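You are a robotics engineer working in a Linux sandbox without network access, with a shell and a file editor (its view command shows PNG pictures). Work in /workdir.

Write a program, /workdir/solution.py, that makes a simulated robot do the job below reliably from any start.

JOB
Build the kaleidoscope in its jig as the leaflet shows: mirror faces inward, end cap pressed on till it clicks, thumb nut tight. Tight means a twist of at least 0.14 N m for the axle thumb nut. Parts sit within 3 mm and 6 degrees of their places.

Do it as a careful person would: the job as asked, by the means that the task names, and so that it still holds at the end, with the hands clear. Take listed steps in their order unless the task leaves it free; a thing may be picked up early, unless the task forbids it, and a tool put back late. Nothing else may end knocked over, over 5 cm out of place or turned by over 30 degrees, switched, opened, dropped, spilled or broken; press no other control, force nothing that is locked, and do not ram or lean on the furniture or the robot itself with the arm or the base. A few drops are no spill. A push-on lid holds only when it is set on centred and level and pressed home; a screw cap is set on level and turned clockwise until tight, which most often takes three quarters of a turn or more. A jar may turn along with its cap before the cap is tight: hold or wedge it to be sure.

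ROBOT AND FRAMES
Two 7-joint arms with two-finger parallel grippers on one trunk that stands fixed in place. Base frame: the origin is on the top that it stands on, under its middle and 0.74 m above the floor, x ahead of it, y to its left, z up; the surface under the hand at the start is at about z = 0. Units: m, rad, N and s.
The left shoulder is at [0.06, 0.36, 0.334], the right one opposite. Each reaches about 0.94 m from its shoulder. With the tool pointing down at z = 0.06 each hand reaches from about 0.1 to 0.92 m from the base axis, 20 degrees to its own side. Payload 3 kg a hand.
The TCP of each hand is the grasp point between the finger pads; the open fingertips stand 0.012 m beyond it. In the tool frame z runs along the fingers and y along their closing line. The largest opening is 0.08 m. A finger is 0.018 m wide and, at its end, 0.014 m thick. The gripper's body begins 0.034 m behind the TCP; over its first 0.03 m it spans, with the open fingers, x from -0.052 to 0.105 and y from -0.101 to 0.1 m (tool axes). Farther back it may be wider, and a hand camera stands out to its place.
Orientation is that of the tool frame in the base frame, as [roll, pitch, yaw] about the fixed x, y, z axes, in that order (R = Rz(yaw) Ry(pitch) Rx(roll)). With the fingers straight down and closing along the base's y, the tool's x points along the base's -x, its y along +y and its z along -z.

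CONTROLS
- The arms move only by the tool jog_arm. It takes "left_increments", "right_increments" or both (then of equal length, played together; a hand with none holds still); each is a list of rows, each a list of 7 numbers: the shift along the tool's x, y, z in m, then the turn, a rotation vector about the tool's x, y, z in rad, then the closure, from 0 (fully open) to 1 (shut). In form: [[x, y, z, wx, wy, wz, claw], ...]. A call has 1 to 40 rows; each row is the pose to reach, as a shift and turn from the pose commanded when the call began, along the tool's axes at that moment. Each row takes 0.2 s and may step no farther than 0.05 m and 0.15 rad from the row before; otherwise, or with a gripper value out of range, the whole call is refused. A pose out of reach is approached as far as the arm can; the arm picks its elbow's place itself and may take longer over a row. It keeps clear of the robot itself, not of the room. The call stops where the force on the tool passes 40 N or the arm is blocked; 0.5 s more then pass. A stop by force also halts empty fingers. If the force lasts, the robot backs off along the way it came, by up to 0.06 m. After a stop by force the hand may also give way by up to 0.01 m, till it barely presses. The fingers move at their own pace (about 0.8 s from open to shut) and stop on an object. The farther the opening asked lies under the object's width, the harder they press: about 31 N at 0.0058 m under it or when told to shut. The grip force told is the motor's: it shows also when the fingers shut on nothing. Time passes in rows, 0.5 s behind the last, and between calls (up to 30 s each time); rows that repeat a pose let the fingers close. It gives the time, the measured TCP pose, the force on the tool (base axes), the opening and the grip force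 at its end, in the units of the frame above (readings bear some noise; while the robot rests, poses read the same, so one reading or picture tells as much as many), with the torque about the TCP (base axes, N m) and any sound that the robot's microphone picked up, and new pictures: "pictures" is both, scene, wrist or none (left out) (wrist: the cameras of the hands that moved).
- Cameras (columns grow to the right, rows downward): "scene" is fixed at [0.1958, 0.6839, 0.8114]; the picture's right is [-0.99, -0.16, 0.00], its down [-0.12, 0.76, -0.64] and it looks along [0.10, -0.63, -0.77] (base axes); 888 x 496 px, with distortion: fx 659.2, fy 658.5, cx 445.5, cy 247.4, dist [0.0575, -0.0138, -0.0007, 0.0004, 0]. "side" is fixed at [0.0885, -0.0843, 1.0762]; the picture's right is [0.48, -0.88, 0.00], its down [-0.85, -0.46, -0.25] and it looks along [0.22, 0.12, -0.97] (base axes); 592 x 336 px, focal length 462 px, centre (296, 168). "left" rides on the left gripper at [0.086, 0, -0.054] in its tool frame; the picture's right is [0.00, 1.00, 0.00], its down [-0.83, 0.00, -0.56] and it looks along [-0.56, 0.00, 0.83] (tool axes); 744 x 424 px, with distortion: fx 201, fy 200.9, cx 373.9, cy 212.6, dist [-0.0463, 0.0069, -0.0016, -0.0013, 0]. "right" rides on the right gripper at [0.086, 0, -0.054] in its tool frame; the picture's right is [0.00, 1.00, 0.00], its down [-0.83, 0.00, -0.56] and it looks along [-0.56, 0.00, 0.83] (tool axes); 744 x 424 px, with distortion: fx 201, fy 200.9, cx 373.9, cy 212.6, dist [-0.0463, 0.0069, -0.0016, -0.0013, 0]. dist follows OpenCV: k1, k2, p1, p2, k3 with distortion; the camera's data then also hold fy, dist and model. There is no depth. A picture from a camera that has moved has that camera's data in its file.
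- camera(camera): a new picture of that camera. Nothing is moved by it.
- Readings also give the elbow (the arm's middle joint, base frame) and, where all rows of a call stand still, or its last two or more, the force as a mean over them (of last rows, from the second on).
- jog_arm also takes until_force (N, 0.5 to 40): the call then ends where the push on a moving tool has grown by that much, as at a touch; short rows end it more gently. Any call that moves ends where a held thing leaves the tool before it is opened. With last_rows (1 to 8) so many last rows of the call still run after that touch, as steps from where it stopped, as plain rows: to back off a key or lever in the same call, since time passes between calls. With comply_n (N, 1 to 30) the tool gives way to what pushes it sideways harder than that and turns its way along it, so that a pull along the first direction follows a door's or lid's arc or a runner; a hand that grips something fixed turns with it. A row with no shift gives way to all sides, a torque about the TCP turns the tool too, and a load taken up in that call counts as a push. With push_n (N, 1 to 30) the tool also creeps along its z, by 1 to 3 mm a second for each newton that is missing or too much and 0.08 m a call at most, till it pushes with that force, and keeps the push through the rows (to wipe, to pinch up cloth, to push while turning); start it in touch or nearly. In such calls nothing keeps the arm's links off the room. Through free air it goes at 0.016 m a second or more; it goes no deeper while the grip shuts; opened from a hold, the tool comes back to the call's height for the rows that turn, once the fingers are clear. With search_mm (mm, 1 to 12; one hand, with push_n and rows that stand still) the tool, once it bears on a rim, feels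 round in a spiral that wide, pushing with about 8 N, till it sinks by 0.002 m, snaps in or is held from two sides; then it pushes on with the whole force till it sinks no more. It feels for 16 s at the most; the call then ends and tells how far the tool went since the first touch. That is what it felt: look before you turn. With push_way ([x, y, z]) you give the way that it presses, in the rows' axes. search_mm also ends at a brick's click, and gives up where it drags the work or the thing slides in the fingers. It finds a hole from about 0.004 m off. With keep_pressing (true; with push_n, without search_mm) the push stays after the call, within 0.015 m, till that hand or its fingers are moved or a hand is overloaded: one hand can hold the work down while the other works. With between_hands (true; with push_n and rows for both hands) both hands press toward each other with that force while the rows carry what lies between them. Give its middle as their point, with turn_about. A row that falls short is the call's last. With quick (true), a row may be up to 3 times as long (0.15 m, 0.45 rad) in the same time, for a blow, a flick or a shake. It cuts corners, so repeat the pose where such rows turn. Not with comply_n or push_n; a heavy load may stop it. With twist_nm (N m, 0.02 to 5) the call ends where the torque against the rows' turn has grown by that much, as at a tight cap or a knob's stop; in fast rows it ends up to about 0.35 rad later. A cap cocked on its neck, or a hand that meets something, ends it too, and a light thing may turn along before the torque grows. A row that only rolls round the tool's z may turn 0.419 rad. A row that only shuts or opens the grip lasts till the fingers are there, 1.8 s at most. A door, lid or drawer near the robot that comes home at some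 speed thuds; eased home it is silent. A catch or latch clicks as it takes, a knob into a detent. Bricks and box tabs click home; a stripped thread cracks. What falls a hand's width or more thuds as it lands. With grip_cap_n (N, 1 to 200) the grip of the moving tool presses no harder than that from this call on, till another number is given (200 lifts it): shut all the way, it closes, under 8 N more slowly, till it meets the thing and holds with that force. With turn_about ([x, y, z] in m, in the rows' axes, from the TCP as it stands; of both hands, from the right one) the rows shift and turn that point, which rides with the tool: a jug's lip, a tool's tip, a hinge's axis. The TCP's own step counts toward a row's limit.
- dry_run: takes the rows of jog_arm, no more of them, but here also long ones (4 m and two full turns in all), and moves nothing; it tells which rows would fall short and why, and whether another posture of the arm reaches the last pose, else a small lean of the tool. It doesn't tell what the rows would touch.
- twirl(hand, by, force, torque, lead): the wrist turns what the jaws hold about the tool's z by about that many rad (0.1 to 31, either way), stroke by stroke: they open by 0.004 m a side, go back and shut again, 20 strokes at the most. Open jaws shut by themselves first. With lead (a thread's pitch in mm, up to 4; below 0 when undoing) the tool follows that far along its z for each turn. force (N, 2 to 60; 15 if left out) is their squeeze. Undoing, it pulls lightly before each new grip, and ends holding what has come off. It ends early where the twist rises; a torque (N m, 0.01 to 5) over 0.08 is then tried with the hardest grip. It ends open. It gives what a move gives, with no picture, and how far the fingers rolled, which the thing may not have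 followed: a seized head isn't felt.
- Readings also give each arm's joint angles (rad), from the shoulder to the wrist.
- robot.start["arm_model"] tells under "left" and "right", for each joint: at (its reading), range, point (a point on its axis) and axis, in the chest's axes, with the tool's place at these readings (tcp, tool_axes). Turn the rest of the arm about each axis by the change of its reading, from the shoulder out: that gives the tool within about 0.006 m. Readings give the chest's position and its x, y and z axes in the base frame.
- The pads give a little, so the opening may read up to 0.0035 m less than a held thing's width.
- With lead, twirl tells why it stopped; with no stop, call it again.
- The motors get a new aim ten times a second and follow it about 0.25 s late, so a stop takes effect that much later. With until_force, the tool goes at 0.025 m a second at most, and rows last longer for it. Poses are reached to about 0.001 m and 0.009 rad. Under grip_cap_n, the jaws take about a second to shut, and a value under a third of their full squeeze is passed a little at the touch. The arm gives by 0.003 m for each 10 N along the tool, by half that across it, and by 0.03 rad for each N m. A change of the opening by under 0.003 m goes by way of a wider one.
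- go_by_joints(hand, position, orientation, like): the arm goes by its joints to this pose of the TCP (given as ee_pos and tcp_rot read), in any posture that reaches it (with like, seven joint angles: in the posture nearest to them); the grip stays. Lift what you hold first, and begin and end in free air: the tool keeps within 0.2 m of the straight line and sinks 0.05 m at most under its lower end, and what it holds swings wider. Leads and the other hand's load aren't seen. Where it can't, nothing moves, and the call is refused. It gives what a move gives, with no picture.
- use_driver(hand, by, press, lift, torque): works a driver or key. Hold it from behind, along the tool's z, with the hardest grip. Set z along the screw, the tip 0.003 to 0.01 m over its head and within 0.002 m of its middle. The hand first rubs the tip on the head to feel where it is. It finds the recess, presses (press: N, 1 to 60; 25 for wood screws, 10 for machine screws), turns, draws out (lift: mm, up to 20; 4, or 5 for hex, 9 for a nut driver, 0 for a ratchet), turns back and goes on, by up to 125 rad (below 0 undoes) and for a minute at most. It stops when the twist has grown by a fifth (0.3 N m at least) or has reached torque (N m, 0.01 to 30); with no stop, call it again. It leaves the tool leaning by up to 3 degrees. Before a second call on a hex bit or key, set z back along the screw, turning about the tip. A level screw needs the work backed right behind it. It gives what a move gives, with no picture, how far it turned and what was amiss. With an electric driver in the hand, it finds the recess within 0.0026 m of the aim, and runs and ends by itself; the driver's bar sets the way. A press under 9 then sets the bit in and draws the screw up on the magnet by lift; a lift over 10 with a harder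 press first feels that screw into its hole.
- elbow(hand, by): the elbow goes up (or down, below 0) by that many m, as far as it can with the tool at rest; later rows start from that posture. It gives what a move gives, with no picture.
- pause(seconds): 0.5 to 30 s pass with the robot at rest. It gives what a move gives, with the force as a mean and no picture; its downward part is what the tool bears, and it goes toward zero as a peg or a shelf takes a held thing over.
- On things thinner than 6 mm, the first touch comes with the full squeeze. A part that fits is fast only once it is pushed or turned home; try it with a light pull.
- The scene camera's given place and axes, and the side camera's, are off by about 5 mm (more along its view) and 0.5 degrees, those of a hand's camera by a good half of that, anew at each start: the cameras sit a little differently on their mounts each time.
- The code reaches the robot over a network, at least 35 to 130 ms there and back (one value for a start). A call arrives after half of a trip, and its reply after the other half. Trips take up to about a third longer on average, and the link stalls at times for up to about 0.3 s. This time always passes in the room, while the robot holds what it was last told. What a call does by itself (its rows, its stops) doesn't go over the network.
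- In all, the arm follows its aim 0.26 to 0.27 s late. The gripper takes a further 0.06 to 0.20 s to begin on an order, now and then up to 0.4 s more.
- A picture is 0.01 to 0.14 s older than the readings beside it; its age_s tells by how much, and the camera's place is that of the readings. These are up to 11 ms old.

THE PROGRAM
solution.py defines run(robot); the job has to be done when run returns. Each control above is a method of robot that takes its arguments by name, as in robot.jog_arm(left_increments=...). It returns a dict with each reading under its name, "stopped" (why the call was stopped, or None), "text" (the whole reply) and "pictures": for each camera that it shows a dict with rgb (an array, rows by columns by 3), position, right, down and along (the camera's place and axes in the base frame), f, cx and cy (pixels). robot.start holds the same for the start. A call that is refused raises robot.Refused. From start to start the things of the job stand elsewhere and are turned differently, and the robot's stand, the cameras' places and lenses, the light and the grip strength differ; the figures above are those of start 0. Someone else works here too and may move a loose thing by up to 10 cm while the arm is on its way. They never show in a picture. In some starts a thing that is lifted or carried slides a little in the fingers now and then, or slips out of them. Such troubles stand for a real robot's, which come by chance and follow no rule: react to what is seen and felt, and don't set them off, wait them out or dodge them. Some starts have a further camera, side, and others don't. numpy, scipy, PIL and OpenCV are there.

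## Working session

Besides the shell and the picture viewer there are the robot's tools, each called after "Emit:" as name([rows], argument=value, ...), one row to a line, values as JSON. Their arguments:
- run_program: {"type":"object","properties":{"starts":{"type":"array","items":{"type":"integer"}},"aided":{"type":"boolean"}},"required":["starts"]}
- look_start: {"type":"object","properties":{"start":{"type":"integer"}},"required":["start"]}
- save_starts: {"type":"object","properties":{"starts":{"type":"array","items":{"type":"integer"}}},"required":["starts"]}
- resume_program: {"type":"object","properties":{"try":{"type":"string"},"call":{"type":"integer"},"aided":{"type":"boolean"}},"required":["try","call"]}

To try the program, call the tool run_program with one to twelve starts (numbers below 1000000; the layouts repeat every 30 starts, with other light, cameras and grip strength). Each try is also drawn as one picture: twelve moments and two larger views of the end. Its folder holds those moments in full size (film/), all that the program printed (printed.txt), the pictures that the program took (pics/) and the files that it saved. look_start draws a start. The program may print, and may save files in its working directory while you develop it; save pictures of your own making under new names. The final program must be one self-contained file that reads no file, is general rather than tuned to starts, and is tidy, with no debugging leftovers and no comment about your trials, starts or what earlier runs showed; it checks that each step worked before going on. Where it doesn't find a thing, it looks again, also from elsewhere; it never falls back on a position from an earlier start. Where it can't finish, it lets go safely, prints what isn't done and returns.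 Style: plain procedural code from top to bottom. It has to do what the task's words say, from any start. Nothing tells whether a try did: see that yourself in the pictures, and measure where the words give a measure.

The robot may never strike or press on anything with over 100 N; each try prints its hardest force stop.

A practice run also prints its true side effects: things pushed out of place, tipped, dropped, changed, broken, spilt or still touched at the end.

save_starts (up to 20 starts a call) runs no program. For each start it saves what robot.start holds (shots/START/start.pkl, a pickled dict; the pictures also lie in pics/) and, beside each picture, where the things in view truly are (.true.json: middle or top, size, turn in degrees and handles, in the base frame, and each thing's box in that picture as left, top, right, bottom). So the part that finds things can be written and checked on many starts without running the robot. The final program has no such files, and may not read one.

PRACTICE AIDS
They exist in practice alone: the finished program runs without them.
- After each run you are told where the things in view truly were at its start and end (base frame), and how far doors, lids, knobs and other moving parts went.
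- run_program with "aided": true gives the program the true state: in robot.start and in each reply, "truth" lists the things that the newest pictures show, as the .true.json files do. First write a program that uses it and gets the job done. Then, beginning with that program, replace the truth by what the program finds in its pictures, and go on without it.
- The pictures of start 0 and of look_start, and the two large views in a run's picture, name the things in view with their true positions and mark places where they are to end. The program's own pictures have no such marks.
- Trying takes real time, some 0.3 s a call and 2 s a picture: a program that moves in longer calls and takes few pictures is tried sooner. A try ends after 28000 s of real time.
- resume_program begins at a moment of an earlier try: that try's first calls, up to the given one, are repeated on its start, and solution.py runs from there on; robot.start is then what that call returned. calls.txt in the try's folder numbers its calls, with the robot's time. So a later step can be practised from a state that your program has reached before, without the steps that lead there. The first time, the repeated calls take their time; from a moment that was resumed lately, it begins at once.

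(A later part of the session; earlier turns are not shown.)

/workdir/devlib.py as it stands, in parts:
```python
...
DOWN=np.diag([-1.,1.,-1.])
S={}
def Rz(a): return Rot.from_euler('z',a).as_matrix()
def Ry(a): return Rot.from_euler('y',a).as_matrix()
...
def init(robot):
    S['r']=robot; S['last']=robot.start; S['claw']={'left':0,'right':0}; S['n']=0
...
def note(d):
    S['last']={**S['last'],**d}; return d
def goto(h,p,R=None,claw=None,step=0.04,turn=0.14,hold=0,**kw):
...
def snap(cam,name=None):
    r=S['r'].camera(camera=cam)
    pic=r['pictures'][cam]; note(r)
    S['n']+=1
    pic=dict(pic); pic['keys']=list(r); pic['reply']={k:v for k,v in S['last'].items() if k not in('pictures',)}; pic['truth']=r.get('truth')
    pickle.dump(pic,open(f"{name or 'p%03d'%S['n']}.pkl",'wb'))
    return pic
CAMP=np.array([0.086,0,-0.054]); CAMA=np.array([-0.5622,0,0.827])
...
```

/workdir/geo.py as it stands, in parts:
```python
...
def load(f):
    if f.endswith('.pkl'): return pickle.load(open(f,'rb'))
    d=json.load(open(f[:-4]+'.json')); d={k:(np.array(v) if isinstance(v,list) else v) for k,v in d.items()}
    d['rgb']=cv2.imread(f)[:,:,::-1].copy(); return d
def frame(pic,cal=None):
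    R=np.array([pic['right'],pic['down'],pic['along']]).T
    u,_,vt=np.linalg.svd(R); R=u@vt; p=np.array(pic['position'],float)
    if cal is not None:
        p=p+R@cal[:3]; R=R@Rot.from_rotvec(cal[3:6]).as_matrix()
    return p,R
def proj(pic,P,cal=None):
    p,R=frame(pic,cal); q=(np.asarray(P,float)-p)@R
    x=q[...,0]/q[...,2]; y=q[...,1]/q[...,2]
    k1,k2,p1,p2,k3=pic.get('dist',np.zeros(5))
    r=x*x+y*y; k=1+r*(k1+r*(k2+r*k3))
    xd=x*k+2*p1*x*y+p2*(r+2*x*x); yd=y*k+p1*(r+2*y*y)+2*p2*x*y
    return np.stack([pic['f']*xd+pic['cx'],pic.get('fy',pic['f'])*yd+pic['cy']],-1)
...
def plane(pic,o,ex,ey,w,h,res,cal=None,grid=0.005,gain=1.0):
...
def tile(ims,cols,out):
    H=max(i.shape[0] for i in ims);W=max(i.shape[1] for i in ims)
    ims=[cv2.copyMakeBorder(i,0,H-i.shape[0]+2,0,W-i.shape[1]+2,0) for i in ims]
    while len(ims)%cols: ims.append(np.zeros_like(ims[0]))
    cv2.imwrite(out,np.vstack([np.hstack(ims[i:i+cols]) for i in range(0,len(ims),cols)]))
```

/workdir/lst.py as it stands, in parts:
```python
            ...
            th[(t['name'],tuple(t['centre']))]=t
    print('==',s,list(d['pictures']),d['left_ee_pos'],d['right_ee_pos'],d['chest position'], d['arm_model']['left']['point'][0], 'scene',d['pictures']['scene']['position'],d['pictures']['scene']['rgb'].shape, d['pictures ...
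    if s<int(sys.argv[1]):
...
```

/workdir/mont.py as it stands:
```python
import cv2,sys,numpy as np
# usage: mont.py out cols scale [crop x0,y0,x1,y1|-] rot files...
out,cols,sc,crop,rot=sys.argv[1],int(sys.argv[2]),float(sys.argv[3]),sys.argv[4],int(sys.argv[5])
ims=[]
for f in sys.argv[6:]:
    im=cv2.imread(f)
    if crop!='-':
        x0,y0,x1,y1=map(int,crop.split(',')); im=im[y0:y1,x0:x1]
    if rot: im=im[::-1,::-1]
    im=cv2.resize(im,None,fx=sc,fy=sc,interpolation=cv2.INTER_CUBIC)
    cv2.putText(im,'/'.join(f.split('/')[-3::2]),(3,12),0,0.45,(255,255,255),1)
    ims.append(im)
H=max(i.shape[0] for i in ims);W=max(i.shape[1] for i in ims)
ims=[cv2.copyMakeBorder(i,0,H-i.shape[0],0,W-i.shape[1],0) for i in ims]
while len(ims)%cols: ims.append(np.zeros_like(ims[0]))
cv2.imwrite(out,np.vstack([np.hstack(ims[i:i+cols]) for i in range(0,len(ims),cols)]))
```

Emit:
run_program(starts=[0], aided=true)

```text
start 0: the program ran to its end; ended at 48 s after 54 calls; force stops 0; side effects: none; picture: runs/006_start0/film.png
truly, at the start (base frame, m): mirror strip middle [0.299, 0.2, 0.077], turned -90.0 degrees; mirror strip middle [0.299, 0.265, 0.077], turned -90.0 degrees; mirror strip middle [0.299, 0.33, 0.077], turned -90.0 degrees; red colour wheel middle [0.404, -0.181, 0.019], turned -122.0 degrees; green colour wheel middle [0.243, -0.295, 0.018], turned 57.0 degrees; black spacer middle [0.408, 0.086, 0.017], turned 41.0 degrees; brass end cap middle [0.352, 0.173, 0.024], turned -109.0 degrees; axle thumb nut middle [0.245, 0.033, 0.019], turned 123.0 degrees; kaleidoscope leaflet middle [0.622, 0.023, 0.133], turned -88.0 degrees; kaleidoscope barrel middle [0.317, 0.07, 0.106], turned -90.0 degrees; kaleidoscope work board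 middle [0.32, 0.07, 0.021], turned -90.0 degrees
truly, at the end (base frame, m): mirror strip middle [0.299, 0.2, 0.077], turned -90.0 degrees; mirror strip middle [0.299, 0.265, 0.077], turned -90.0 degrees; mirror strip middle [0.299, 0.33, 0.077], turned -90.0 degrees; red colour wheel middle [0.404, -0.181, 0.019], turned -122.0 degrees; green colour wheel middle [0.243, -0.295, 0.018], turned 57.0 degrees; black spacer middle [0.408, 0.086, 0.017], turned 41.0 degrees; brass end cap middle [0.352, 0.173, 0.024], turned -109.0 degrees; axle thumb nut middle [0.245, 0.033, 0.019], turned 123.0 degrees; kaleidoscope barrel middle [0.317, 0.07, 0.106], turned -90.0 degrees; kaleidoscope leaflet middle [0.622, 0.023, 0.133], turned -88.0 degrees; kaleidoscope work board middle [0.32, 0.07, 0.021], turned -90.0 degrees; label middle [0.249, 0.8, 0.075], turned -90.0 degrees; label feeder middle [0.286, 0.8, 0.038], turned -90.0 degrees
, 0.2997] [-3.142, 0.0, 3.142] [-0.7, 0.9, 0.9] [-0.13, -0.04, -0.21]
s2 1 29.6 [0.4199, -0.0003, 0.2988] [-3.142, 0.0, 3.142] [0.7, -0.2, 0.5] [-0.13, -0.04, -0.21]
s2 -1 30.5 [0.4198, 0.0008, 0.2986] [-3.142, 0.0, 3.142] [1.1, 0.3, -0.9] [-0.13, -0.04, -0.21]
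s2 -1 31.3 [0.4198, 0.0008, 0.2986] [-3.142, 0.0, 3.142] [-0.4, 0.1, -0.1] [-0.13, -0.04, -0.21]
s2 -1 32.2 [0.4198, 0.0006, 0.2996] [-3.142, 0.0, 3.142] [-0.2, -0.4, 0.6] [-0.13, -0.04, -0.21]
s2 -1 33.0 [0.4198, 0.0005, 0.2995] [-3.142, 0.0, 3.142] [-0.2, -0.6, -0.9] [-0.13, -0.04, -0.21]
s2 -1 33.9 [0.4198, 0.0006, 0.2995] [-3.142, 0.0, 3.142] [0.6, -0.5, 0.5] [-0.13, -0.04, -0.21]
s3 1 34.7 [0.4198, 0.0006, 0.2995] [-3.142, 0.0, 3.142] [-0.5, -0.3, 0.0] [-0.13, -0.04, -0.21]
s3 1 35.6 [0.4201, -0.0003, 0.2996] [-3.133, 0.002, -3.141] [0.2, -0.1, -0.1] [-0.13, -0.04, -0.21]
s3 1 36.5 [0.4201, -0.0003, 0.2996] [-3.133, 0.002, -3.141] [-0.1, 1.3, 0.0] [-0.13, -0.04, -0.21]
s3 1 37.3 [0.4201, -0.0003, 0.2996] [-3.133, 0.002, -3.141] [0.5, -0.2, 0.3] [-0.13, -0.04, -0.21]
s3 -1 38.2 [0.4201, -0.0003, 0.2996] [-3.133, 0.002, -3.141] [-0.1, 0.5, 0.7] [-0.13, -0.04, -0.21]
s3 -1 39.0 [0.42, -0.0005, 0.3007] [-3.133, 0.002, -3.141] [-1.1, -0.4, -0.6] [-0.13, -0.04, -0.21]
s3 -1 39.9 [0.42, -0.0005, 0.3006] [-3.133, 0.002, -3.141] [-0.1, 0.3, 0.6] [-0.13, -0.04, -0.21]
s3 -1 40.7 [0.42, -0.0004, 0.3005] [-3.141, 0.0, -3.141] [0.1, 0.4, 0.4] [-0.13, -0.04, -0.21]
s5 1 41.6 [0.4199, -0.0004, 0.3005] [-3.141, 0.0, -3.141] [-0.2, -0.3, -0.1] [-0.13, -0.04, -0.21]
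s5 1 42.4 [0.42, -0.0001, 0.2994] [3.142, 0.0, 3.133] [0.1, -0.3, 0.0] [-0.13, -0.04, -0.21]
s5 1 43.3 [0.4199, -0.0001, 0.2995] [3.142, 0.0, 3.133] [0.2, 0.2, 0.4] [-0.13, -0.04, -0.21]
s5 1 44.1 [0.4199, -0.0001, 0.2995] [3.142, 0.0, 3.133] [0.0, 0.3, 0.1] [-0.13, -0.04, -0.21]
s5 -1 45.0 [0.4199, -0.0001, 0.2995] [3.142, 0.0, 3.133] [0.0, -0.3, 0.6] [-0.13, -0.04, -0.21]
s5 -1 45.8 [0.4199, -0.0001, 0.2995] [3.142, 0.0, 3.133] [0.0, -0.5, 0.0] [-0.13, -0.04, -0.21]
s5 -1 46.7 [0.42, -0.0001, 0.3004] [3.142, 0.0, 3.141] [-0.9, 0.0, 0.0] [-0.13, -0.04, -0.21]
s5 -1 47.5 [0.42, -0.0001, 0.3005] [3.142, 0.0, 3.141] [0.1, 0.4, -0.3] [-0.13, -0.04, -0.21]
taken
['stopped', 'text', 'taken', 'truth', 'pictures']
right hand would fall short: row 1 (row 1: joint 2, 4 at its end (1 is at the shoulder); short by 0.112 m and 0.0 rad; no clear posture reaches the last pose from here; it does with the tool turned by [-0.192, 0.192, 0.0] rad about the base axes)
```

```bash
cd /workdir; cut -c1-260 runs/006_start0/printed.txt
```

```text
goto left [0.25 0.6  0.4 ] err [-0.7 -0.5  1. ] [-0.21 -0.17 -0.09] F [-0.6, -0.6, -0.6] M [0.04, 0.04, 0.0] w 0.08 0.1  
goto right [0.42 0.   0.3 ] err [-0.6 -0.1 -0.9] [ 0.02 -0.11 -0.09] F [-0.5, 0.3, -0.2] M [-0.03, 0.0, 0.01] w 0.0804 0.2  
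a 3.7 [0.4194, -0.0001, 0.2991] [-3.142, 0.002, 3.14] [-0.5, 0.3, -0.2] None
p 4.8 [0.4199, -0.0002, 0.2992] [-3.142, 0.0, 3.142] [-0.2, -0.3, -0.6] [-0.04, -0.24, 0.1]
p 6.0 [0.4199, -0.0002, 0.2992] [-3.142, 0.0, 3.142] [-0.1, -0.1, 0.3] [0.05, -0.11, 0.03]
p 7.1 [0.4199, -0.0002, 0.2992] [-3.142, 0.0, 3.142] [-0.1, 1.3, 0.0] [-0.09, -0.08, 0.12]
p 8.2 [0.4199, -0.0002, 0.2992] [-3.142, 0.0, 3.142] [-0.3, 0.1, -0.7] [-0.13, -0.04, -0.21]
s0 1 9.1 [0.4199, -0.0002, 0.2992] [-3.142, 0.0, 3.142] [0.4, -0.4, 0.7] [-0.13, -0.04, -0.21]
s0 1 9.9 [0.4199, -0.0002, 0.2992] [-3.142, 0.0, 3.142] [0.4, -0.2, 0.6] [-0.13, -0.04, -0.21]
s0 1 10.8 [0.4188, 0.0007, 0.3001] [-3.142, 0.0, 3.142] [0.6, -1.1, 0.3] [-0.13, -0.04, -0.21]
s0 1 11.6 [0.4188, 0.0006, 0.3] [-3.142, 0.0, 3.142] [-1.2, -0.2, -0.1] [-0.13, -0.04, -0.21]
s0 1 12.5 [0.4189, 0.0006, 0.3] [-3.142, 0.0, 3.142] [-0.1, 0.4, 0.2] [-0.13, -0.04, -0.21]
s0 -1 13.3 [0.4189, -0.0004, 0.299] [-3.142, 0.0, 3.142] [-0.1, 0.4, -0.4] [-0.13, -0.04, -0.21]
s0 -1 14.2 [0.4188, -0.0004, 0.2991] [-3.142, 0.0, 3.142] [0.3, 0.5, 1.0] [-0.13, -0.04, -0.21]
s0 -1 15.0 [0.4188, -0.0004, 0.2991] [-3.142, 0.0, 3.142] [-1.2, 0.4, 0.9] [-0.13, -0.04, -0.21]
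s0 -1 15.9 [0.4198, -0.0004, 0.3002] [-3.142, 0.0, 3.142] [-0.1, -0.2, 0.3] [-0.13, -0.04, -0.21]
s0 -1 16.7 [0.4197, -0.0003, 0.3001] [-3.142, 0.0, 3.142] [0.6, 0.1, 0.1] [-0.13, -0.04, -0.21]
s1 1 17.6 [0.4197, -0.0003, 0.3001] [-3.142, 0.0, 3.142] [-1.0, -0.4, 0.1] [-0.13, -0.04, -0.21]
s1 1 18.4 [0.4198, 0.0008, 0.3] [-3.142, 0.0, 3.142] [0.0, 0.8, -0.2] [-0.13, -0.04, -0.21]
s1 1 19.3 [0.4199, 0.0007, 0.3] [-3.142, 0.0, 3.142] [-0.3, 0.0, 0.9] [-0.13, -0.04, -0.21]
s1 1 20.3 [0.4199, 0.001, 0.3001] [-3.142, 0.0, 3.142] [-0.6, -0.3, 0.4] [-0.13, -0.04, -0.21]
s1 1 21.1 [0.4205, 0.0019, 0.2999] [-3.142, 0.0, 3.142] [1.0, 0.2, -0.5] [-0.13, -0.04, -0.21]
s1 -1 22.0 [0.4207, 0.0008, 0.3] [-3.142, 0.0, 3.142] [0.4, 0.0, -0.2] [-0.13, -0.04, -0.21]
s1 -1 22.8 [0.4207, 0.0009, 0.3] [-3.142, 0.0, 3.142] [-0.1, 0.9, -0.2] [-0.13, -0.04, -0.21]
s1 -1 23.7 [0.4207, 0.0009, 0.3] [-3.142, 0.0, 3.142] [-0.3, -0.4, 0.1] [-0.13, -0.04, -0.21]
s1 -1 24.5 [0.421, -0.0002, 0.2999] [-3.142, 0.0, 3.142] [0.2, -0.5, 0.6] [-0.13, -0.04, -0.21]
s1 -1 25.4 [0.42, -0.0006, 0.2997] [-3.142, 0.0, 3.142] [0.2, 0.2, 0.6] [-0.13, -0.04, -0.21]
s2 1 26.2 [0.42, -0.0006, 0.2997] [-3.142, 0.0, 3.142] [0.2, 0.1, -0.2] [-0.13, -0.04, -0.21]
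s2 1 27.1 [0.42, -0.0006, 0.2997] [-3.142, 0.0, 3.142] [0.3, -0.1, 0.4] [-0.13, -0.04, -0.21]
s2 1 27.9 [0.42, -0.0006, 0.2997] [-3.142, 0.0, 3.142] [-1.0, -0.3, 0.0] [-0.13, -0.04, -0.21]
s2 1 28.8 [0.42, -0.0006, 0.2997] [-3.142, 0.0, 3.142] [-0.7, 0.9, 0.9] [-0.13, -0.04, -0.21]
s2 1 29.6 [0.4199, -0.0003, 0.2988] [-3.142, 0.0, 3.142] [0.7, -0.2, 0.5] [-0.13, -0.04, -0.21]
s2 -1 30.5 [0.4198, 0.0008, 0.2986] [-3.142, 0.0, 3.142] [1.1, 0.3, -0.9] [-0.13, -0.04, -0.21]
s2 -1 31.3 [0.4198, 0.0008, 0.2986] [-3.142, 0.0, 3.142] [-0.4, 0.1, -0.1] [-0.13, -0.04, -0.21]
s2 -1 32.2 [0.4198, 0.0006, 0.2996] [-3.142, 0.0, 3.142] [-0.2, -0.4, 0.6] [-0.13, -0.04, -0.21]
s2 -1 33.0 [0.4198, 0.0005, 0.2995] [-3.142, 0.0, 3.142] [-0.2, -0.6, -0.9] [-0.13, -0.04, -0.21]
s2 -1 33.9 [0.4198, 0.0006, 0.2995] [-3.142, 0.0, 3.142] [0.6, -0.5, 0.5] [-0.13, -0.04, -0.21]
s3 1 34.7 [0.4198, 0.0006, 0.2995] [-3.142, 0.0, 3.142] [-0.5, -0.3, 0.0] [-0.13, -0.04, -0.21]
s3 1 35.6 [0.4201, -0.0003, 0.2996] [-3.133, 0.002, -3.141] [0.2, -0.1, -0.1] [-0.13, -0.04, -0.21]
s3 1 36.5 [0.4201, -0.0003, 0.2996] [-3.133, 0.002, -3.141] [-0.1, 1.3, 0.0] [-0.13, -0.04, -0.21]
s3 1 37.3 [0.4201, -0.0003, 0.2996] [-3.133, 0.002, -3.141] [0.5, -0.2, 0.3] [-0.13, -0.04, -0.21]
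s3 -1 38.2 [0.4201, -0.0003, 0.2996] [-3.133, 0.002, -3.141] [-0.1, 0.5, 0.7] [-0.13, -0.04, -0.21]
s3 -1 39.0 [0.42, -0.0005, 0.3007] [-3.133, 0.002, -3.141] [-1.1, -0.4, -0.6] [-0.13, -0.04, -0.21]
s3 -1 39.9 [0.42, -0.0005, 0.3006] [-3.133, 0.002, -3.141] [-0.1, 0.3, 0.6] [-0.13, -0.04, -0.21]
s3 -1 40.7 [0.42, -0.0004, 0.3005] [-3.141, 0.0, -3.141] [0.1, 0.4, 0.4] [-0.13, -0.04, -0.21]
s5 1 41.6 [0.4199, -0.0004, 0.3005] [-3.141, 0.0, -3.141] [-0.2, -0.3, -0.1] [-0.13, -0.04, -0.21]
s5 1 42.4 [0.42, -0.0001, 0.2994] [3.142, 0.0, 3.133] [0.1, -0.3, 0.0] [-0.13, -0.04, -0.21]
s5 1 43.3 [0.4199, -0.0001, 0.2995] [3.142, 0.0, 3.133] [0.2, 0.2, 0.4] [-0.13, -0.04, -0.21]
s5 1 44.1 [0.4199, -0.0001, 0.2995] [3.142, 0.0, 3.133] [0.0, 0.3, 0.1] [-0.13, -0.04, -0.21]
s5 -1 45.0 [0.4199, -0.0001, 0.2995] [3.142, 0.0, 3.133] [0.0, -0.3, 0.6] [-0.13, -0.04, -0.21]
s5 -1 45.8 [0.4199, -0.0001, 0.2995] [3.142, 0.0, 3.133] [0.0, -0.5, 0.0] [-0.13, -0.04, -0.21]
s5 -1 46.7 [0.42, -0.0001, 0.3004] [3.142, 0.0, 3.141] [-0.9, 0.0, 0.0] [-0.13, -0.04, -0.21]
s5 -1 47.5 [0.42, -0.0001, 0.3005] [3.142, 0.0, 3.141] [0.1, 0.4, -0.3] [-0.13, -0.04, -0.21]
taken
['stopped', 'text', 'taken', 'truth', 'pictures']
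right hand would fall short: row 1 (row 1: joint 2, 4 at its end (1 is at the shoulder); short by 0.112 m and 0.0 rad; no clear posture reaches the last pose from here; it does with the tool turned by [-0.192, 0.192, 0.0] rad about the base axes)
```

```bash
cd /workdir; cat > solution.py <<'E'
import sys
sys.path.insert(0,'/workdir')
from devlib import *
def run(robot):
    init(robot)
    goto('left',[0.25,0.6,0.40],DOWN)
    goto('right',[0.44,-0.18,0.30],DOWN)
    goto('right',[0.45,-0.18,0.05],DOWN)
    def rep(tag):
        d=S['last']; p=snap('right'); print(tag,d['t'],d['right_ee_pos'],d['right_tcp_rot'],p['position'],p['right'],p['down'],d['right_joint angles'])
    note(robot.pause(seconds=1)); rep('p')
    note(robot.pause(seconds=1)); rep('p')
    for ax in range(3):
      for sg in (1,-1):
        for i in range(4):
            row=[0,0,0,0,0,0,0]; row[ax]=0.0006*sg
            note(robot.jog_arm(right_increments=[row]*3)); rep('s%d %d'%(ax,sg))
E
```

```text
(no output)
```

Emit:
run_program(starts=[0], aided=true)

```text
start 0: the program ran to its end; ended at 43 s after 55 calls; force stops 0; side effects: none; picture: runs/007_start0/film.png
truly, at the start (base frame, m): mirror strip middle [0.299, 0.2, 0.077], turned -90.0 degrees; mirror strip middle [0.299, 0.265, 0.077], turned -90.0 degrees; mirror strip middle [0.299, 0.33, 0.077], turned -90.0 degrees; red colour wheel middle [0.404, -0.181, 0.019], turned -122.0 degrees; green colour wheel middle [0.243, -0.295, 0.018], turned 57.0 degrees; black spacer middle [0.408, 0.086, 0.017], turned 41.0 degrees; brass end cap middle [0.352, 0.173, 0.024], turned -109.0 degrees; axle thumb nut middle [0.245, 0.033, 0.019], turned 123.0 degrees; kaleidoscope leaflet middle [0.622, 0.023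, 0.133], turned -88.0 degrees; kaleidoscope barrel middle [0.317, 0.07, 0.106], turned -90.0 degrees; kaleidoscope work board middle [0.32, 0.07, 0.021], turned -90.0 degrees
truly, at the end (base frame, m): mirror strip middle [0.299, 0.2, 0.077], turned -90.0 degrees; mirror strip middle [0.299, 0.265, 0.077], turned -90.0 degrees; mirror strip middle [0.299, 0.33, 0.077], turned -90.0 degrees; red colour wheel middle [0.404, -0.181, 0.019], turned -122.0 degrees; green colour wheel middle [0.243, -0.295, 0.018], turned 57.0 degrees; black spacer middle [0.408, 0.086, 0.017], turned 41.0 degrees; brass end cap middle [0.352, 0.173, 0.024], turned -109.0 degrees; axle thumb nut middle [0.245, 0.033, 0.019], turned 123.0 degrees; kaleidoscope leaflet middle [0.622, 0.023, 0.133], turned -88.0 degrees; kaleidoscope barrel middle [0.317, 0.07, 0.106], turned -90.0 degrees; kaleidoscope work board middle [0.32, 0.07, 0.021], turned -90.0 degrees; label middle [0.249, 0.8, 0.075], turned -90.0 degrees; label feeder middle [0.286, 0.8, 0.038], turned -90.0 degrees
, 0.237, 0.475]
s1 1 26.2 [0.4494, -0.1782, 0.0513] [-3.142, 0.0, 3.142] [ 0.3633 -0.1775  0.1058] [-9.e-04  1.e+00  3.e-04] [8.271e-01 6.000e-04 5.620e-01] [0.386, 0.297, 0.042, 2.608, -0.051, 0.237, 0.475]
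s1 -1 27.6 [0.4494, -0.1782, 0.0513] [-3.142, 0.0, 3.142] [ 0.3633 -0.1775  0.1058] [-9.e-04  1.e+00  3.e-04] [8.271e-01 6.000e-04 5.620e-01] [0.386, 0.297, 0.042, 2.608, -0.051, 0.237, 0.475]
s1 -1 29.0 [0.4497, -0.1791, 0.0514] [-3.142, 0.0, 3.142] [ 0.3636 -0.1785  0.1058] [-1.e-03  1.e+00  5.e-04] [8.271e-01 6.000e-04 5.621e-01] [0.384, 0.297, 0.042, 2.608, -0.051, 0.237, 0.471]
s1 -1 30.4 [0.4499, -0.18, 0.0514] [-3.142, 0.0, 3.142] [ 0.3637 -0.1794  0.1058] [-8.e-04  1.e+00 -1.e-04] [8.272e-01 7.000e-04 5.619e-01] [0.38, 0.297, 0.04, 2.609, -0.051, 0.237, 0.469]
s1 -1 31.8 [0.4499, -0.1799, 0.0514] [-3.142, 0.0, 3.142] [ 0.3637 -0.1794  0.1058] [-7.e-04  1.e+00 -1.e-04] [8.272e-01 7.000e-04 5.618e-01] [0.38, 0.297, 0.04, 2.609, -0.051, 0.237, 0.469]
s2 1 33.1 [0.4499, -0.1799, 0.0514] [-3.142, 0.0, 3.142] [ 0.3637 -0.1794  0.1058] [-8.e-04  1.e+00 -1.e-04] [8.272e-01 7.000e-04 5.618e-01] [0.38, 0.297, 0.04, 2.609, -0.051, 0.237, 0.469]
s2 1 34.5 [0.4498, -0.1801, 0.0503] [-3.142, 0.0, 3.142] [ 0.3637 -0.1794  0.1049] [-8.e-04  1.e+00  1.e-04] [8.270e-01 6.000e-04 5.622e-01] [0.382, 0.3, 0.04, 2.608, -0.051, 0.234, 0.469]
s2 1 35.9 [0.4497, -0.1801, 0.0503] [-3.142, 0.0, 3.142] [ 0.3636 -0.1794  0.1048] [-8.e-04  1.e+00  1.e-04] [8.270e-01 6.000e-04 5.621e-01] [0.382, 0.3, 0.04, 2.608, -0.051, 0.234, 0.469]
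s2 1 37.3 [0.4498, -0.1801, 0.0493] [-3.142, 0.0, 3.142] [ 0.3637 -0.1794  0.1037] [-9.e-04  1.e+00  4.e-04] [8.271e-01 5.000e-04 5.621e-01] [0.382, 0.304, 0.04, 2.608, -0.052, 0.232, 0.471]
s2 -1 38.8 [0.4489, -0.1802, 0.0493] [-3.142, 0.0, 3.142] [ 0.3628 -0.1796  0.1037] [-1.e-03  1.e+00  4.e-04] [8.270e-01 6.000e-04 5.622e-01] [0.382, 0.302, 0.04, 2.609, -0.052, 0.23, 0.471]
s2 -1 40.2 [0.4492, -0.1801, 0.0504] [-3.142, 0.0, 3.142] [ 0.3628 -0.1796  0.1048] [-9.e-04  1.e+00  5.e-04] [8.269e-01 5.000e-04 5.622e-01] [0.382, 0.298, 0.04, 2.611, -0.051, 0.234, 0.471]
s2 -1 41.6 [0.4491, -0.1801, 0.0513] [-3.142, 0.0, 3.142] [ 0.363  -0.1796  0.1059] [-9.e-04  1.e+00  1.e-04] [8.271e-01 7.000e-04 5.620e-01] [0.382, 0.295, 0.04, 2.611, -0.051, 0.236, 0.469]
s2 -1 43.0 [0.4491, -0.1801, 0.0513] [-3.142, 0.0, 3.142] [ 0.363  -0.1796  0.1059] [-9.e-04  1.e+00  1.e-04] [8.271e-01 7.000e-04 5.620e-01] [0.382, 0.295, 0.04, 2.611, -0.051, 0.236, 0.469]
```

```bash
cd /workdir; cut -c1-260 runs/007_start0/printed.txt; python3 mont.py v/a.png 1 1.5 - 0 $(ls runs/007_start0/pics/*right.png | sed -n 2p)
```

```text
goto left [0.25 0.6  0.4 ] err [-0.7 -0.5  1. ] [-0.21 -0.17 -0.09] F [-0.6, -0.6, -0.6] M [0.04, 0.04, 0.0] w 0.08 0.1  
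goto right [ 0.44 -0.18  0.3 ] err [-0.2 -0.3 -1.4] [ 0.09 -0.11  0.02] F [-0.3, 0.2, -0.1] M [-0.02, 0.01, 0.01] w 0.0804 0.2  
goto right [ 0.45 -0.18  0.05] err [ 0.4 -0.3  0.1] [0.02 0.11 0.02] F [-0.3, -0.3, -0.5] M [0.0, -0.04, 0.01] w 0.0804 0.1  
p 7.4 [0.4503, -0.1803, 0.0502] [-3.142, 0.0, 3.142] [ 0.3642 -0.1796  0.1046] [-8.e-04  1.e+00  4.e-04] [8.271e-01 4.000e-04 5.619e-01] [0.38, 0.3, 0.04, 2.606, -0.051, 0.236, 0.469]
p 9.2 [0.4503, -0.1803, 0.0502] [-3.142, 0.0, 3.142] [ 0.3642 -0.1796  0.1046] [-8.e-04  1.e+00  4.e-04] [8.271e-01 4.000e-04 5.619e-01] [0.38, 0.3, 0.04, 2.606, -0.051, 0.236, 0.469]
s0 1 10.7 [0.4493, -0.1804, 0.05] [-3.142, 0.0, 3.142] [ 0.3634 -0.1799  0.1046] [-9.e-04  1.e+00  1.e-04] [8.270e-01 6.000e-04 5.623e-01] [0.38, 0.298, 0.04, 2.609, -0.051, 0.234, 0.469]
s0 1 12.1 [0.4486, -0.1802, 0.0504] [-3.142, 0.0, 3.142] [ 0.3627 -0.1798  0.105 ] [-8.e-04  1.e+00  3.e-04] [8.269e-01 4.000e-04 5.623e-01] [0.382, 0.297, 0.04, 2.611, -0.051, 0.234, 0.471]
s0 1 13.5 [0.4477, -0.1805, 0.0505] [-3.142, 0.0, 3.142] [ 0.3617 -0.1796  0.1048] [-8.e-04  1.e+00  3.e-04] [8.271e-01 4.000e-04 5.620e-01] [0.382, 0.297, 0.04, 2.615, -0.051, 0.232, 0.471]
s0 1 14.9 [0.4477, -0.1806, 0.0504] [-3.142, 0.0, 3.142] [ 0.3617 -0.1797  0.1048] [-7.e-04  1.e+00  3.e-04] [8.271e-01 4.000e-04 5.620e-01] [0.382, 0.297, 0.04, 2.615, -0.051, 0.232, 0.471]
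s0 -1 16.4 [0.4477, -0.1806, 0.0504] [-3.142, 0.0, 3.142] [ 0.3617 -0.1797  0.1048] [-7.e-04  1.e+00  3.e-04] [8.271e-01 4.000e-04 5.620e-01] [0.382, 0.297, 0.04, 2.615, -0.051, 0.232, 0.471]
s0 -1 17.8 [0.4489, -0.1803, 0.0503] [-3.142, 0.0, 3.142] [ 0.3628 -0.1795  0.1051] [-9.e-04  1.e+00  5.e-04] [8.272e-01 4.000e-04 5.620e-01] [0.382, 0.298, 0.04, 2.611, -0.051, 0.234, 0.471]
s0 -1 19.2 [0.4489, -0.1803, 0.0503] [-3.142, 0.0, 3.142] [ 0.3628 -0.1795  0.1051] [-1.e-03  1.e+00  5.e-04] [8.271e-01 5.000e-04 5.620e-01] [0.382, 0.298, 0.04, 2.611, -0.051, 0.234, 0.471]
s0 -1 20.6 [0.4498, -0.1797, 0.0514] [-3.142, 0.0, 3.142] [ 0.3636 -0.1792  0.106 ] [-9.e-04  1.e+00  2.e-04] [8.272e-01 6.000e-04 5.619e-01] [0.38, 0.297, 0.04, 2.609, -0.051, 0.237, 0.469]
s1 1 22.0 [0.4497, -0.1792, 0.0514] [-3.142, 0.0, 3.142] [ 0.3635 -0.1783  0.1058] [-8.e-04  1.e+00  2.e-04] [8.270e-01 6.000e-04 5.623e-01] [0.384, 0.297, 0.042, 2.608, -0.051, 0.237, 0.471]
s1 1 23.4 [0.4498, -0.1792, 0.0515] [-3.142, 0.0, 3.142] [ 0.3635 -0.1783  0.1058] [-8.e-04  1.e+00  2.e-04] [8.269e-01 5.000e-04 5.623e-01] [0.384, 0.297, 0.042, 2.608, -0.051, 0.237, 0.471]
s1 1 24.8 [0.4494, -0.1782, 0.0513] [-3.142, 0.0, 3.142] [ 0.3633 -0.1775  0.1058] [-9.e-04  1.e+00  3.e-04] [8.272e-01 6.000e-04 5.620e-01] [0.386, 0.297, 0.042, 2.608, -0.051, 0.237, 0.475]
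s1 1 26.2 [0.4494, -0.1782, 0.0513] [-3.142, 0.0, 3.142] [ 0.3633 -0.1775  0.1058] [-9.e-04  1.e+00  3.e-04] [8.271e-01 6.000e-04 5.620e-01] [0.386, 0.297, 0.042, 2.608, -0.051, 0.237, 0.475]
s1 -1 27.6 [0.4494, -0.1782, 0.0513] [-3.142, 0.0, 3.142] [ 0.3633 -0.1775  0.1058] [-9.e-04  1.e+00  3.e-04] [8.271e-01 6.000e-04 5.620e-01] [0.386, 0.297, 0.042, 2.608, -0.051, 0.237, 0.475]
s1 -1 29.0 [0.4497, -0.1791, 0.0514] [-3.142, 0.0, 3.142] [ 0.3636 -0.1785  0.1058] [-1.e-03  1.e+00  5.e-04] [8.271e-01 6.000e-04 5.621e-01] [0.384, 0.297, 0.042, 2.608, -0.051, 0.237, 0.471]
s1 -1 30.4 [0.4499, -0.18, 0.0514] [-3.142, 0.0, 3.142] [ 0.3637 -0.1794  0.1058] [-8.e-04  1.e+00 -1.e-04] [8.272e-01 7.000e-04 5.619e-01] [0.38, 0.297, 0.04, 2.609, -0.051, 0.237, 0.469]
s1 -1 31.8 [0.4499, -0.1799, 0.0514] [-3.142, 0.0, 3.142] [ 0.3637 -0.1794  0.1058] [-7.e-04  1.e+00 -1.e-04] [8.272e-01 7.000e-04 5.618e-01] [0.38, 0.297, 0.04, 2.609, -0.051, 0.237, 0.469]
s2 1 33.1 [0.4499, -0.1799, 0.0514] [-3.142, 0.0, 3.142] [ 0.3637 -0.1794  0.1058] [-8.e-04  1.e+00 -1.e-04] [8.272e-01 7.000e-04 5.618e-01] [0.38, 0.297, 0.04, 2.609, -0.051, 0.237, 0.469]
s2 1 34.5 [0.4498, -0.1801, 0.0503] [-3.142, 0.0, 3.142] [ 0.3637 -0.1794  0.1049] [-8.e-04  1.e+00  1.e-04] [8.270e-01 6.000e-04 5.622e-01] [0.382, 0.3, 0.04, 2.608, -0.051, 0.234, 0.469]
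s2 1 35.9 [0.4497, -0.1801, 0.0503] [-3.142, 0.0, 3.142] [ 0.3636 -0.1794  0.1048] [-8.e-04  1.e+00  1.e-04] [8.270e-01 6.000e-04 5.621e-01] [0.382, 0.3, 0.04, 2.608, -0.051, 0.234, 0.469]
s2 1 37.3 [0.4498, -0.1801, 0.0493] [-3.142, 0.0, 3.142] [ 0.3637 -0.1794  0.1037] [-9.e-04  1.e+00  4.e-04] [8.271e-01 5.000e-04 5.621e-01] [0.382, 0.304, 0.04, 2.608, -0.052, 0.232, 0.471]
s2 -1 38.8 [0.4489, -0.1802, 0.0493] [-3.142, 0.0, 3.142] [ 0.3628 -0.1796  0.1037] [-1.e-03  1.e+00  4.e-04] [8.270e-01 6.000e-04 5.622e-01] [0.382, 0.302, 0.04, 2.609, -0.052, 0.23, 0.471]
s2 -1 40.2 [0.4492, -0.1801, 0.0504] [-3.142, 0.0, 3.142] [ 0.3628 -0.1796  0.1048] [-9.e-04  1.e+00  5.e-04] [8.269e-01 5.000e-04 5.622e-01] [0.382, 0.298, 0.04, 2.611, -0.051, 0.234, 0.471]
s2 -1 41.6 [0.4491, -0.1801, 0.0513] [-3.142, 0.0, 3.142] [ 0.363  -0.1796  0.1059] [-9.e-04  1.e+00  1.e-04] [8.271e-01 7.000e-04 5.620e-01] [0.382, 0.295, 0.04, 2.611, -0.051, 0.236, 0.469]
s2 -1 43.0 [0.4491, -0.1801, 0.0513] [-3.142, 0.0, 3.142] [ 0.363  -0.1796  0.1059] [-9.e-04  1.e+00  1.e-04] [8.271e-01 7.000e-04 5.620e-01] [0.382, 0.295, 0.04, 2.611, -0.051, 0.236, 0.469]
```

View /workdir/v/a.png

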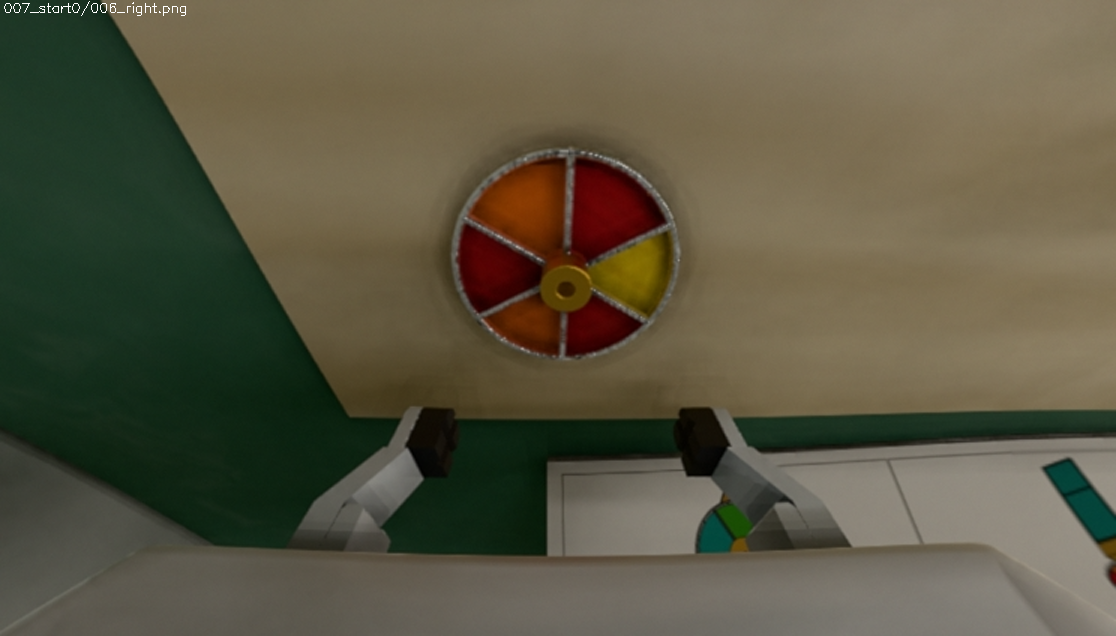

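```bash
cd /workdir; cat > t1.py <<'E'
from geo import *
fs=sorted(glob.glob('runs/007_start0/p*.pkl'))
ps=[load(f) for f in fs]
p0=ps[0]
A,B=np.meshgrid(np.arange(-.037,.037,.0004),np.arange(-.037,.037,.0004))
m=(np.hypot(A,B)<0.037)&(np.hypot(A-0.005,B)>0.015)
P=np.c_[A[m]+0.404+0.003,B[m]-0.181+0.002,np.full(m.sum(),0.015)]
def samp(p,P):
    uv=proj(p,P)
    from scipy.ndimage import map_coordinates
    return np.concatenate([map_coordinates(p['g'][...,c],[uv[:,1],uv[:,0]],order=1) for c in range(3)])
for p in ps: p['g']=cv2.GaussianBlur(p['rgb'].astype(np.float32),(0,0),1.0)
ref=samp(p0,P)
for p in ps:
    r=least_squares(lambda x:samp(p,P+x[:3]/1000)*(1+x[3]/100)-ref,np.zeros(4),diff_step=None,x_scale=1,jac='3-point',loss='soft_l1',f_scale=5)
    d=(np.array(p['position'])-p0['position'])*1000
    print(np.round(d,1),np.round((np.array(p['reply']['right_ee_pos'])-p0['reply']['right_ee_pos'])*1000,1),'reading error',np.round(r.x,2))
E
python3 t1.py
```

```text
[0. 0. 0.] [0. 0. 0.] reading error [0. 0. 0. 0.]
[0. 0. 0.] [0. 0. 0.] reading error [ 0.01 -0.   -0.01 -3.83]
[-0.8 -0.3  0. ] [-1.  -0.1 -0.2] reading error [ 0.17 -0.19  0.06  0.92]
[-1.5 -0.2  0.4] [-1.7  0.1  0.2] reading error [ 0.04 -0.29  0.1  -0.85]
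[-2.5  0.   0.2] [-2.6 -0.2  0.3] reading error [-0.05  0.04 -0.11  1.06]
[-2.5 -0.1  0.2] [-2.6 -0.3  0.2] reading error [-0.03 -0.05 -0.1  -1.98]
[-2.5 -0.1  0.2] [-2.6 -0.3  0.2] reading error [-0.03 -0.05 -0.09  2.43]
[-1.4  0.1  0.5] [-1.4  0.   0.1] reading error [ 0.1   0.04  0.25 -0.6 ]
[-1.4  0.1  0.5] [-1.4  0.   0.1] reading error [ 0.1   0.01  0.2  -9.03]
[-0.6  0.4  1.4] [-0.5  0.6  1.2] reading error [-0.11  0.14  0.17 -0.24]
[-0.7  1.3  1.2] [-0.6  1.1  1.2] reading error [0.03 0.07 0.04 0.83]
[-0.7  1.3  1.2] [-0.5  1.1  1.3] reading error [ 0.01  0.07  0.03 -2.4 ]
[-0.9  2.1  1.2] [-0.9  2.1  1.1] reading error [-0.07 -0.08  0.05  4.58]
[-0.9  2.1  1.2] [-0.9  2.1  1.1] reading error [-0.08 -0.1   0.02 -0.29]
[-0.9  2.1  1.2] [-0.9  2.1  1.1] reading error [-0.1  -0.08  0.04  8.39]
[-0.6  1.1  1.2] [-0.6  1.2  1.2] reading error [  0.05  -0.11   0.02 -10.78]
[-0.5  0.2  1.2] [-0.4  0.3  1.2] reading error [-0.02 -0.11  0.04  2.55]
[-0.5  0.2  1.2] [-0.4  0.4  1.2] reading error [-0.02 -0.12  0.1   8.94]
[-0.5  0.2  1.2] [-0.4  0.4  1.2] reading error [-0.01 -0.12  0.08 -4.73]
[-0.5  0.2  0.3] [-0.5  0.2  0.1] reading error [-0.02 -0.09  0.15  0.42]
[-0.6  0.2  0.2] [-0.6  0.2  0.1] reading error [-0.1  -0.08  0.09 -6.73]
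[-0.5  0.2 -0.9] [-0.5  0.2 -0.9] reading error [-0.03 -0.06 -0.05 -4.49]
[-1.4  0.  -0.9] [-1.4  0.1 -0.9] reading error [ 0.05 -0.13 -0.05  4.65]
[-1.4  0.   0.2] [-1.1  0.2  0.2] reading error [-0.14 -0.17  0.03  3.66]
[-1.2  0.   1.3] [-1.2  0.2  1.1] reading error [ 0.04 -0.2   0.15 -2.29]
[-1.2  0.   1.3] [-1.2  0.2  1.1] reading error [ 0.03 -0.2   0.1   6.85]
```

```bash
cd /workdir; cat > solution.py <<'E'
import sys
sys.path.insert(0,'/workdir')
from devlib import *
def go(h,p,R,**k):
    goto(h,p,R,**k); goto(h,p,R,hold=1,**k)
def cam(h,c,R,name=None):
    go(h,np.array(c)-R@CAMP,R); return snap(h,name)
def run(robot):
    init(robot)
    goto('left',[0.25,0.6,0.40],DOWN)
    B=np.array([0.32,0.07,0])
    goto('right',[0.40,0.0,0.30],DOWN)
    for yaw in (-60,0,60,120,180,240):
        R=Rz(np.radians(yaw))@DOWN
        go('right',B+[0.02,0,0.25],R); snap('right')
    for yaw in (180,120):
        R=Rz(np.radians(yaw))@DOWN
        goto('right',B+[0.02,0,0.25],R)
    R=Rz(np.radians(90))@DOWN   # tool x = -y ; fingers at +y
    goto('right',B+[0.02,0,0.25],R)
    goto('right',B+[0.02,0,0.25],DOWN)
    R=Rz(np.radians(-90))@DOWN
    goto('right',B+[0.0,-0.086,0.25],R)
    cam('right',B+[-0.01,0,0.21],R)
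    cam('right',B+[-0.015,0,0.185],R)
    cam('right',B+[-0.015,0,0.17],R)
    cam('right',B+[-0.015,-0.02,0.17],R)
    cam('right',B+[-0.005,-0.04,0.17],R)
    cam('right',B+[-0.005,-0.04,0.30],R)
    goto('right',B+[0.0,-0.1,0.28],DOWN)
    # side views of the axle
    R=Rz(np.radians(90))@Ry(-0.8)@DOWN
    goto('right',B+[0.023,-0.1,0.28],Rz(np.radians(90))@DOWN)
    goto('right',B+[0.023,-0.03,0.28],R)
    go('right',B+[0.023,-0.0,0.235],R); snap('right')
    go('right',B+[0.023,-0.0,0.20],R); snap('right')
    goto('right',B+[0.023,-0.1,0.28],R)
    # look at the left hand
    R=Rz(np.radians(90))@Ry(-0.98)@DOWN
    goto('right',[0.42,-0.02,0.30],R)
    goto('left',[0.42,0.3,0.30],Rz(np.radians(-90))@DOWN)
    go('left',[0.42,0.12,0.29],Rz(np.radians(-90))@DOWN); snap('right')
    go('left',[0.42,0.2,0.29],Rz(np.radians(-90))@DOWN,claw=1); 
    go('left',[0.42,0.2,0.29],DOWN,claw=1); 
    go('left',[0.42,0.14,0.29],DOWN,claw=1); snap('right')
    snap('left');snap('scene');snap('side')
E
```

```text
(no output)
```

Emit:
run_program(starts=[0], aided=true)

```text
start 0: the program ran to its end; ended at 82 s after 68 calls; force stops 0; side effects: none; picture: runs/008_start0/film.png
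truly, at the start (base frame, m): mirror strip middle [0.299, 0.2, 0.077], turned -90.0 degrees; mirror strip middle [0.299, 0.265, 0.077], turned -90.0 degrees; mirror strip middle [0.299, 0.33, 0.077], turned -90.0 degrees; red colour wheel middle [0.404, -0.181, 0.019], turned -122.0 degrees; green colour wheel middle [0.243, -0.295, 0.018], turned 57.0 degrees; black spacer middle [0.408, 0.086, 0.017], turned 41.0 degrees; brass end cap middle [0.352, 0.173, 0.024], turned -109.0 degrees; axle thumb nut middle [0.245, 0.033, 0.019], turned 123.0 degrees; kaleidoscope leaflet middle [0.622, 0.023, 0.133], turned -88.0 degrees; kaleidoscope barrel middle [0.317, 0.07, 0.106], turned -90.0 degrees; kaleidoscope work board middle [0.32, 0.07, 0.021], turned -90.0 degrees
truly, at the end (base frame, m): mirror strip middle [0.299, 0.2, 0.077], turned -90.0 degrees; mirror strip middle [0.299, 0.265, 0.077], turned -90.0 degrees; mirror strip middle [0.299, 0.33, 0.077], turned -90.0 degrees; red colour wheel middle [0.404, -0.181, 0.019], turned -122.0 degrees; green colour wheel middle [0.243, -0.295, 0.018], turned 57.0 degrees; black spacer middle [0.408, 0.086, 0.017], turned 41.0 degrees; brass end cap middle [0.352, 0.173, 0.024], turned -109.0 degrees; axle thumb nut middle [0.245, 0.033, 0.019], turned 123.0 degrees; kaleidoscope barrel middle [0.317, 0.07, 0.106], turned -90.0 degrees; kaleidoscope leaflet middle [0.622, 0.023, 0.133], turned -88.0 degrees; kaleidoscope work board middle [0.32, 0.07, 0.021], turned -90.0 degrees
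r [ 1.4 -0.1  1. ] [-0.17  0.03 -0.1 ] F [0.3, -0.9, -0.2] M [0.05, -0.01, -0.01] w 0.0804 0.0  
goto right [ 0.315 -0.056  0.246] err [-0.1 -0.3 -0.5] [-0.11 -0.09  0.01] F [0.3, -0.1, -0.6] M [0.03, -0.01, -0.01] w 0.0804 0.0  
goto right [ 0.32 -0.03  0.28] err [-0.3  0.2 -1. ] [0.21 0.   0.38] F [-0.6, -0.5, 0.3] M [0.0, -0.01, -0.01] w 0.0804 0.2  
goto right [ 0.343 -0.03   0.28 ] err [-1.5  0.7  0.1] [-0.11  0.09 -0.3 ] F [0.4, 0.3, -0.2] M [0.0, 0.01, 0.0] w 0.0804 0.2  
goto right [0.343 0.04  0.28 ] err [ 0.1 -0.8 -0.4] [-0.06 -0.34 -0.14] F [-0.9, -1.5, -0.6] M [0.02, 0.02, 0.04] w 0.0804 0.1  
goto right [0.343 0.07  0.235] err [ 1.3  0.3 -0.1] [0.06 0.18 0.01] F [0.7, 0.3, -0.1] M [0.04, -0.03, -0.03] w 0.0804 0.0  
goto right [0.343 0.07  0.235] err [ 0.  -0.4  0.6] [0.06 0.06 0.05] F [0.4, -0.3, 0.1] M [0.02, 0.01, -0.01] w 0.0804 0.0  
goto right [0.343 0.07  0.2  ] err [-0.3 -0.4  0.2] [0.17 0.02 0.01] F [-0.8, -0.7, -0.4] M [-0.02, -0.01, -0.03] w 0.0804 0.1  
goto right [0.343 0.07  0.2  ] err [-0.4 -0.1  0.7] [-0.46 -0.06  0.04] F [0.4, -0.2, -0.3] M [0.01, -0.02, 0.0] w 0.0804 0.1  
goto right [ 0.343 -0.03   0.28 ] err [-0.8  0.8  0.6] [ 0.17 -0.02 -0.04] F [0.7, -0.7, 0.5] M [0.02, 0.01, 0.02] w 0.0804 0.0  
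goto right [ 0.42 -0.02  0.3 ] err [-1.  -1.1 -1.3] [-0.23  0.05  0.18] F [-0.5, -0.1, -0.6] M [-0.02, -0.05, -0.01] w 0.0804 0.0  
goto left [0.42 0.3  0.3 ] err [-0.7 -0.3 -0.8] [ 0.    0.21 -0.1 ] F [0.3, -0.1, -0.7] M [-0.04, -0.02, 0.01] w 0.08 0.2  
goto left [0.42 0.12 0.29] err [ 0.2 -0.7  1.2] [ 0.29 -0.21  0.18] F [-0.2, 0.4, 0.2] M [-0.02, 0.03, -0.01] w 0.08 0.0  
goto left [0.42 0.12 0.29] err [ 0.7  0.7 -0.1] [-0.17  0.02  0.01] F [0.8, 0.9, 0.8] M [-0.03, 0.02, 0.01] w 0.08 0.1  
goto left [0.42 0.2  0.29] err [-1.1  0.4 -1.8] [-0.23 -0.09 -0.16] F [0.5, 0.0, 0.0] M [-0.03, 0.02, -0.01] w 0.0001 15.3  
goto left [0.42 0.2  0.29] err [ 0.3 -0.8 -0.5] [ 0.    0.02 -0.22] F [-0.1, 0.2, -0.4] M [-0.02, -0.03, -0.02] w 0.0001 15.8  
goto left [0.42 0.2  0.29] err [0.7 1.2 0.3] [0.03 0.11 0.32] F [-0.5, -0.1, -0.4] M [-0.03, 0.05, -0.01] w 0.0001 15.9  
goto left [0.42 0.2  0.29] err [0.8 0.4 0. ] [-0.03  0.11  0.09] F [0.3, 0.0, -0.1] M [0.0, -0.02, 0.02] w 0.0001 16.4  
goto left [0.42 0.14 0.29] err [ 0.  -0.3  0.6] [ 0.32 -0.29 -0.32] F [0.0, 0.7, -1.1] M [0.0, -0.03, -0.02] w 0.0001 16.8  
goto left [0.42 0.14 0.29] err [-0.1  0.2 -0.4] [-0.03  0.17  0.21] F [-0.5, 0.0, -0.4] M [-0.02, -0.01, -0.02] w 0.0001 16.0
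```

```bash
cd /workdir; awk '{print}' runs/008_start0/printed.txt | grep -E "err \[[^]]*[0-9]{2}\.[0-9]" | cut -c1-120; F=($(ls runs/008_start0/pics/*right.png)); echo ${#F[@]}; python3 mont.py v/a.png 2 3 230,60,520,340 1 ${F[13]} ${F[14]} ${F[15]} ${F[16]}; cat > t1.py <<'E'
from geo import *
fs=['runs/008_start0/p%03d.pkl'%i for i in (7,8,9,10,11,12)]
ims=[plane(load(f),[0.3205,0.0665,0.121],[0,-1,0],[1,0,0],0.07,0.07,0.00012,gain=1.5) for f in fs]
tile(ims,3,'v/b.png')
E
python3 t1.py
```

```text
17
```

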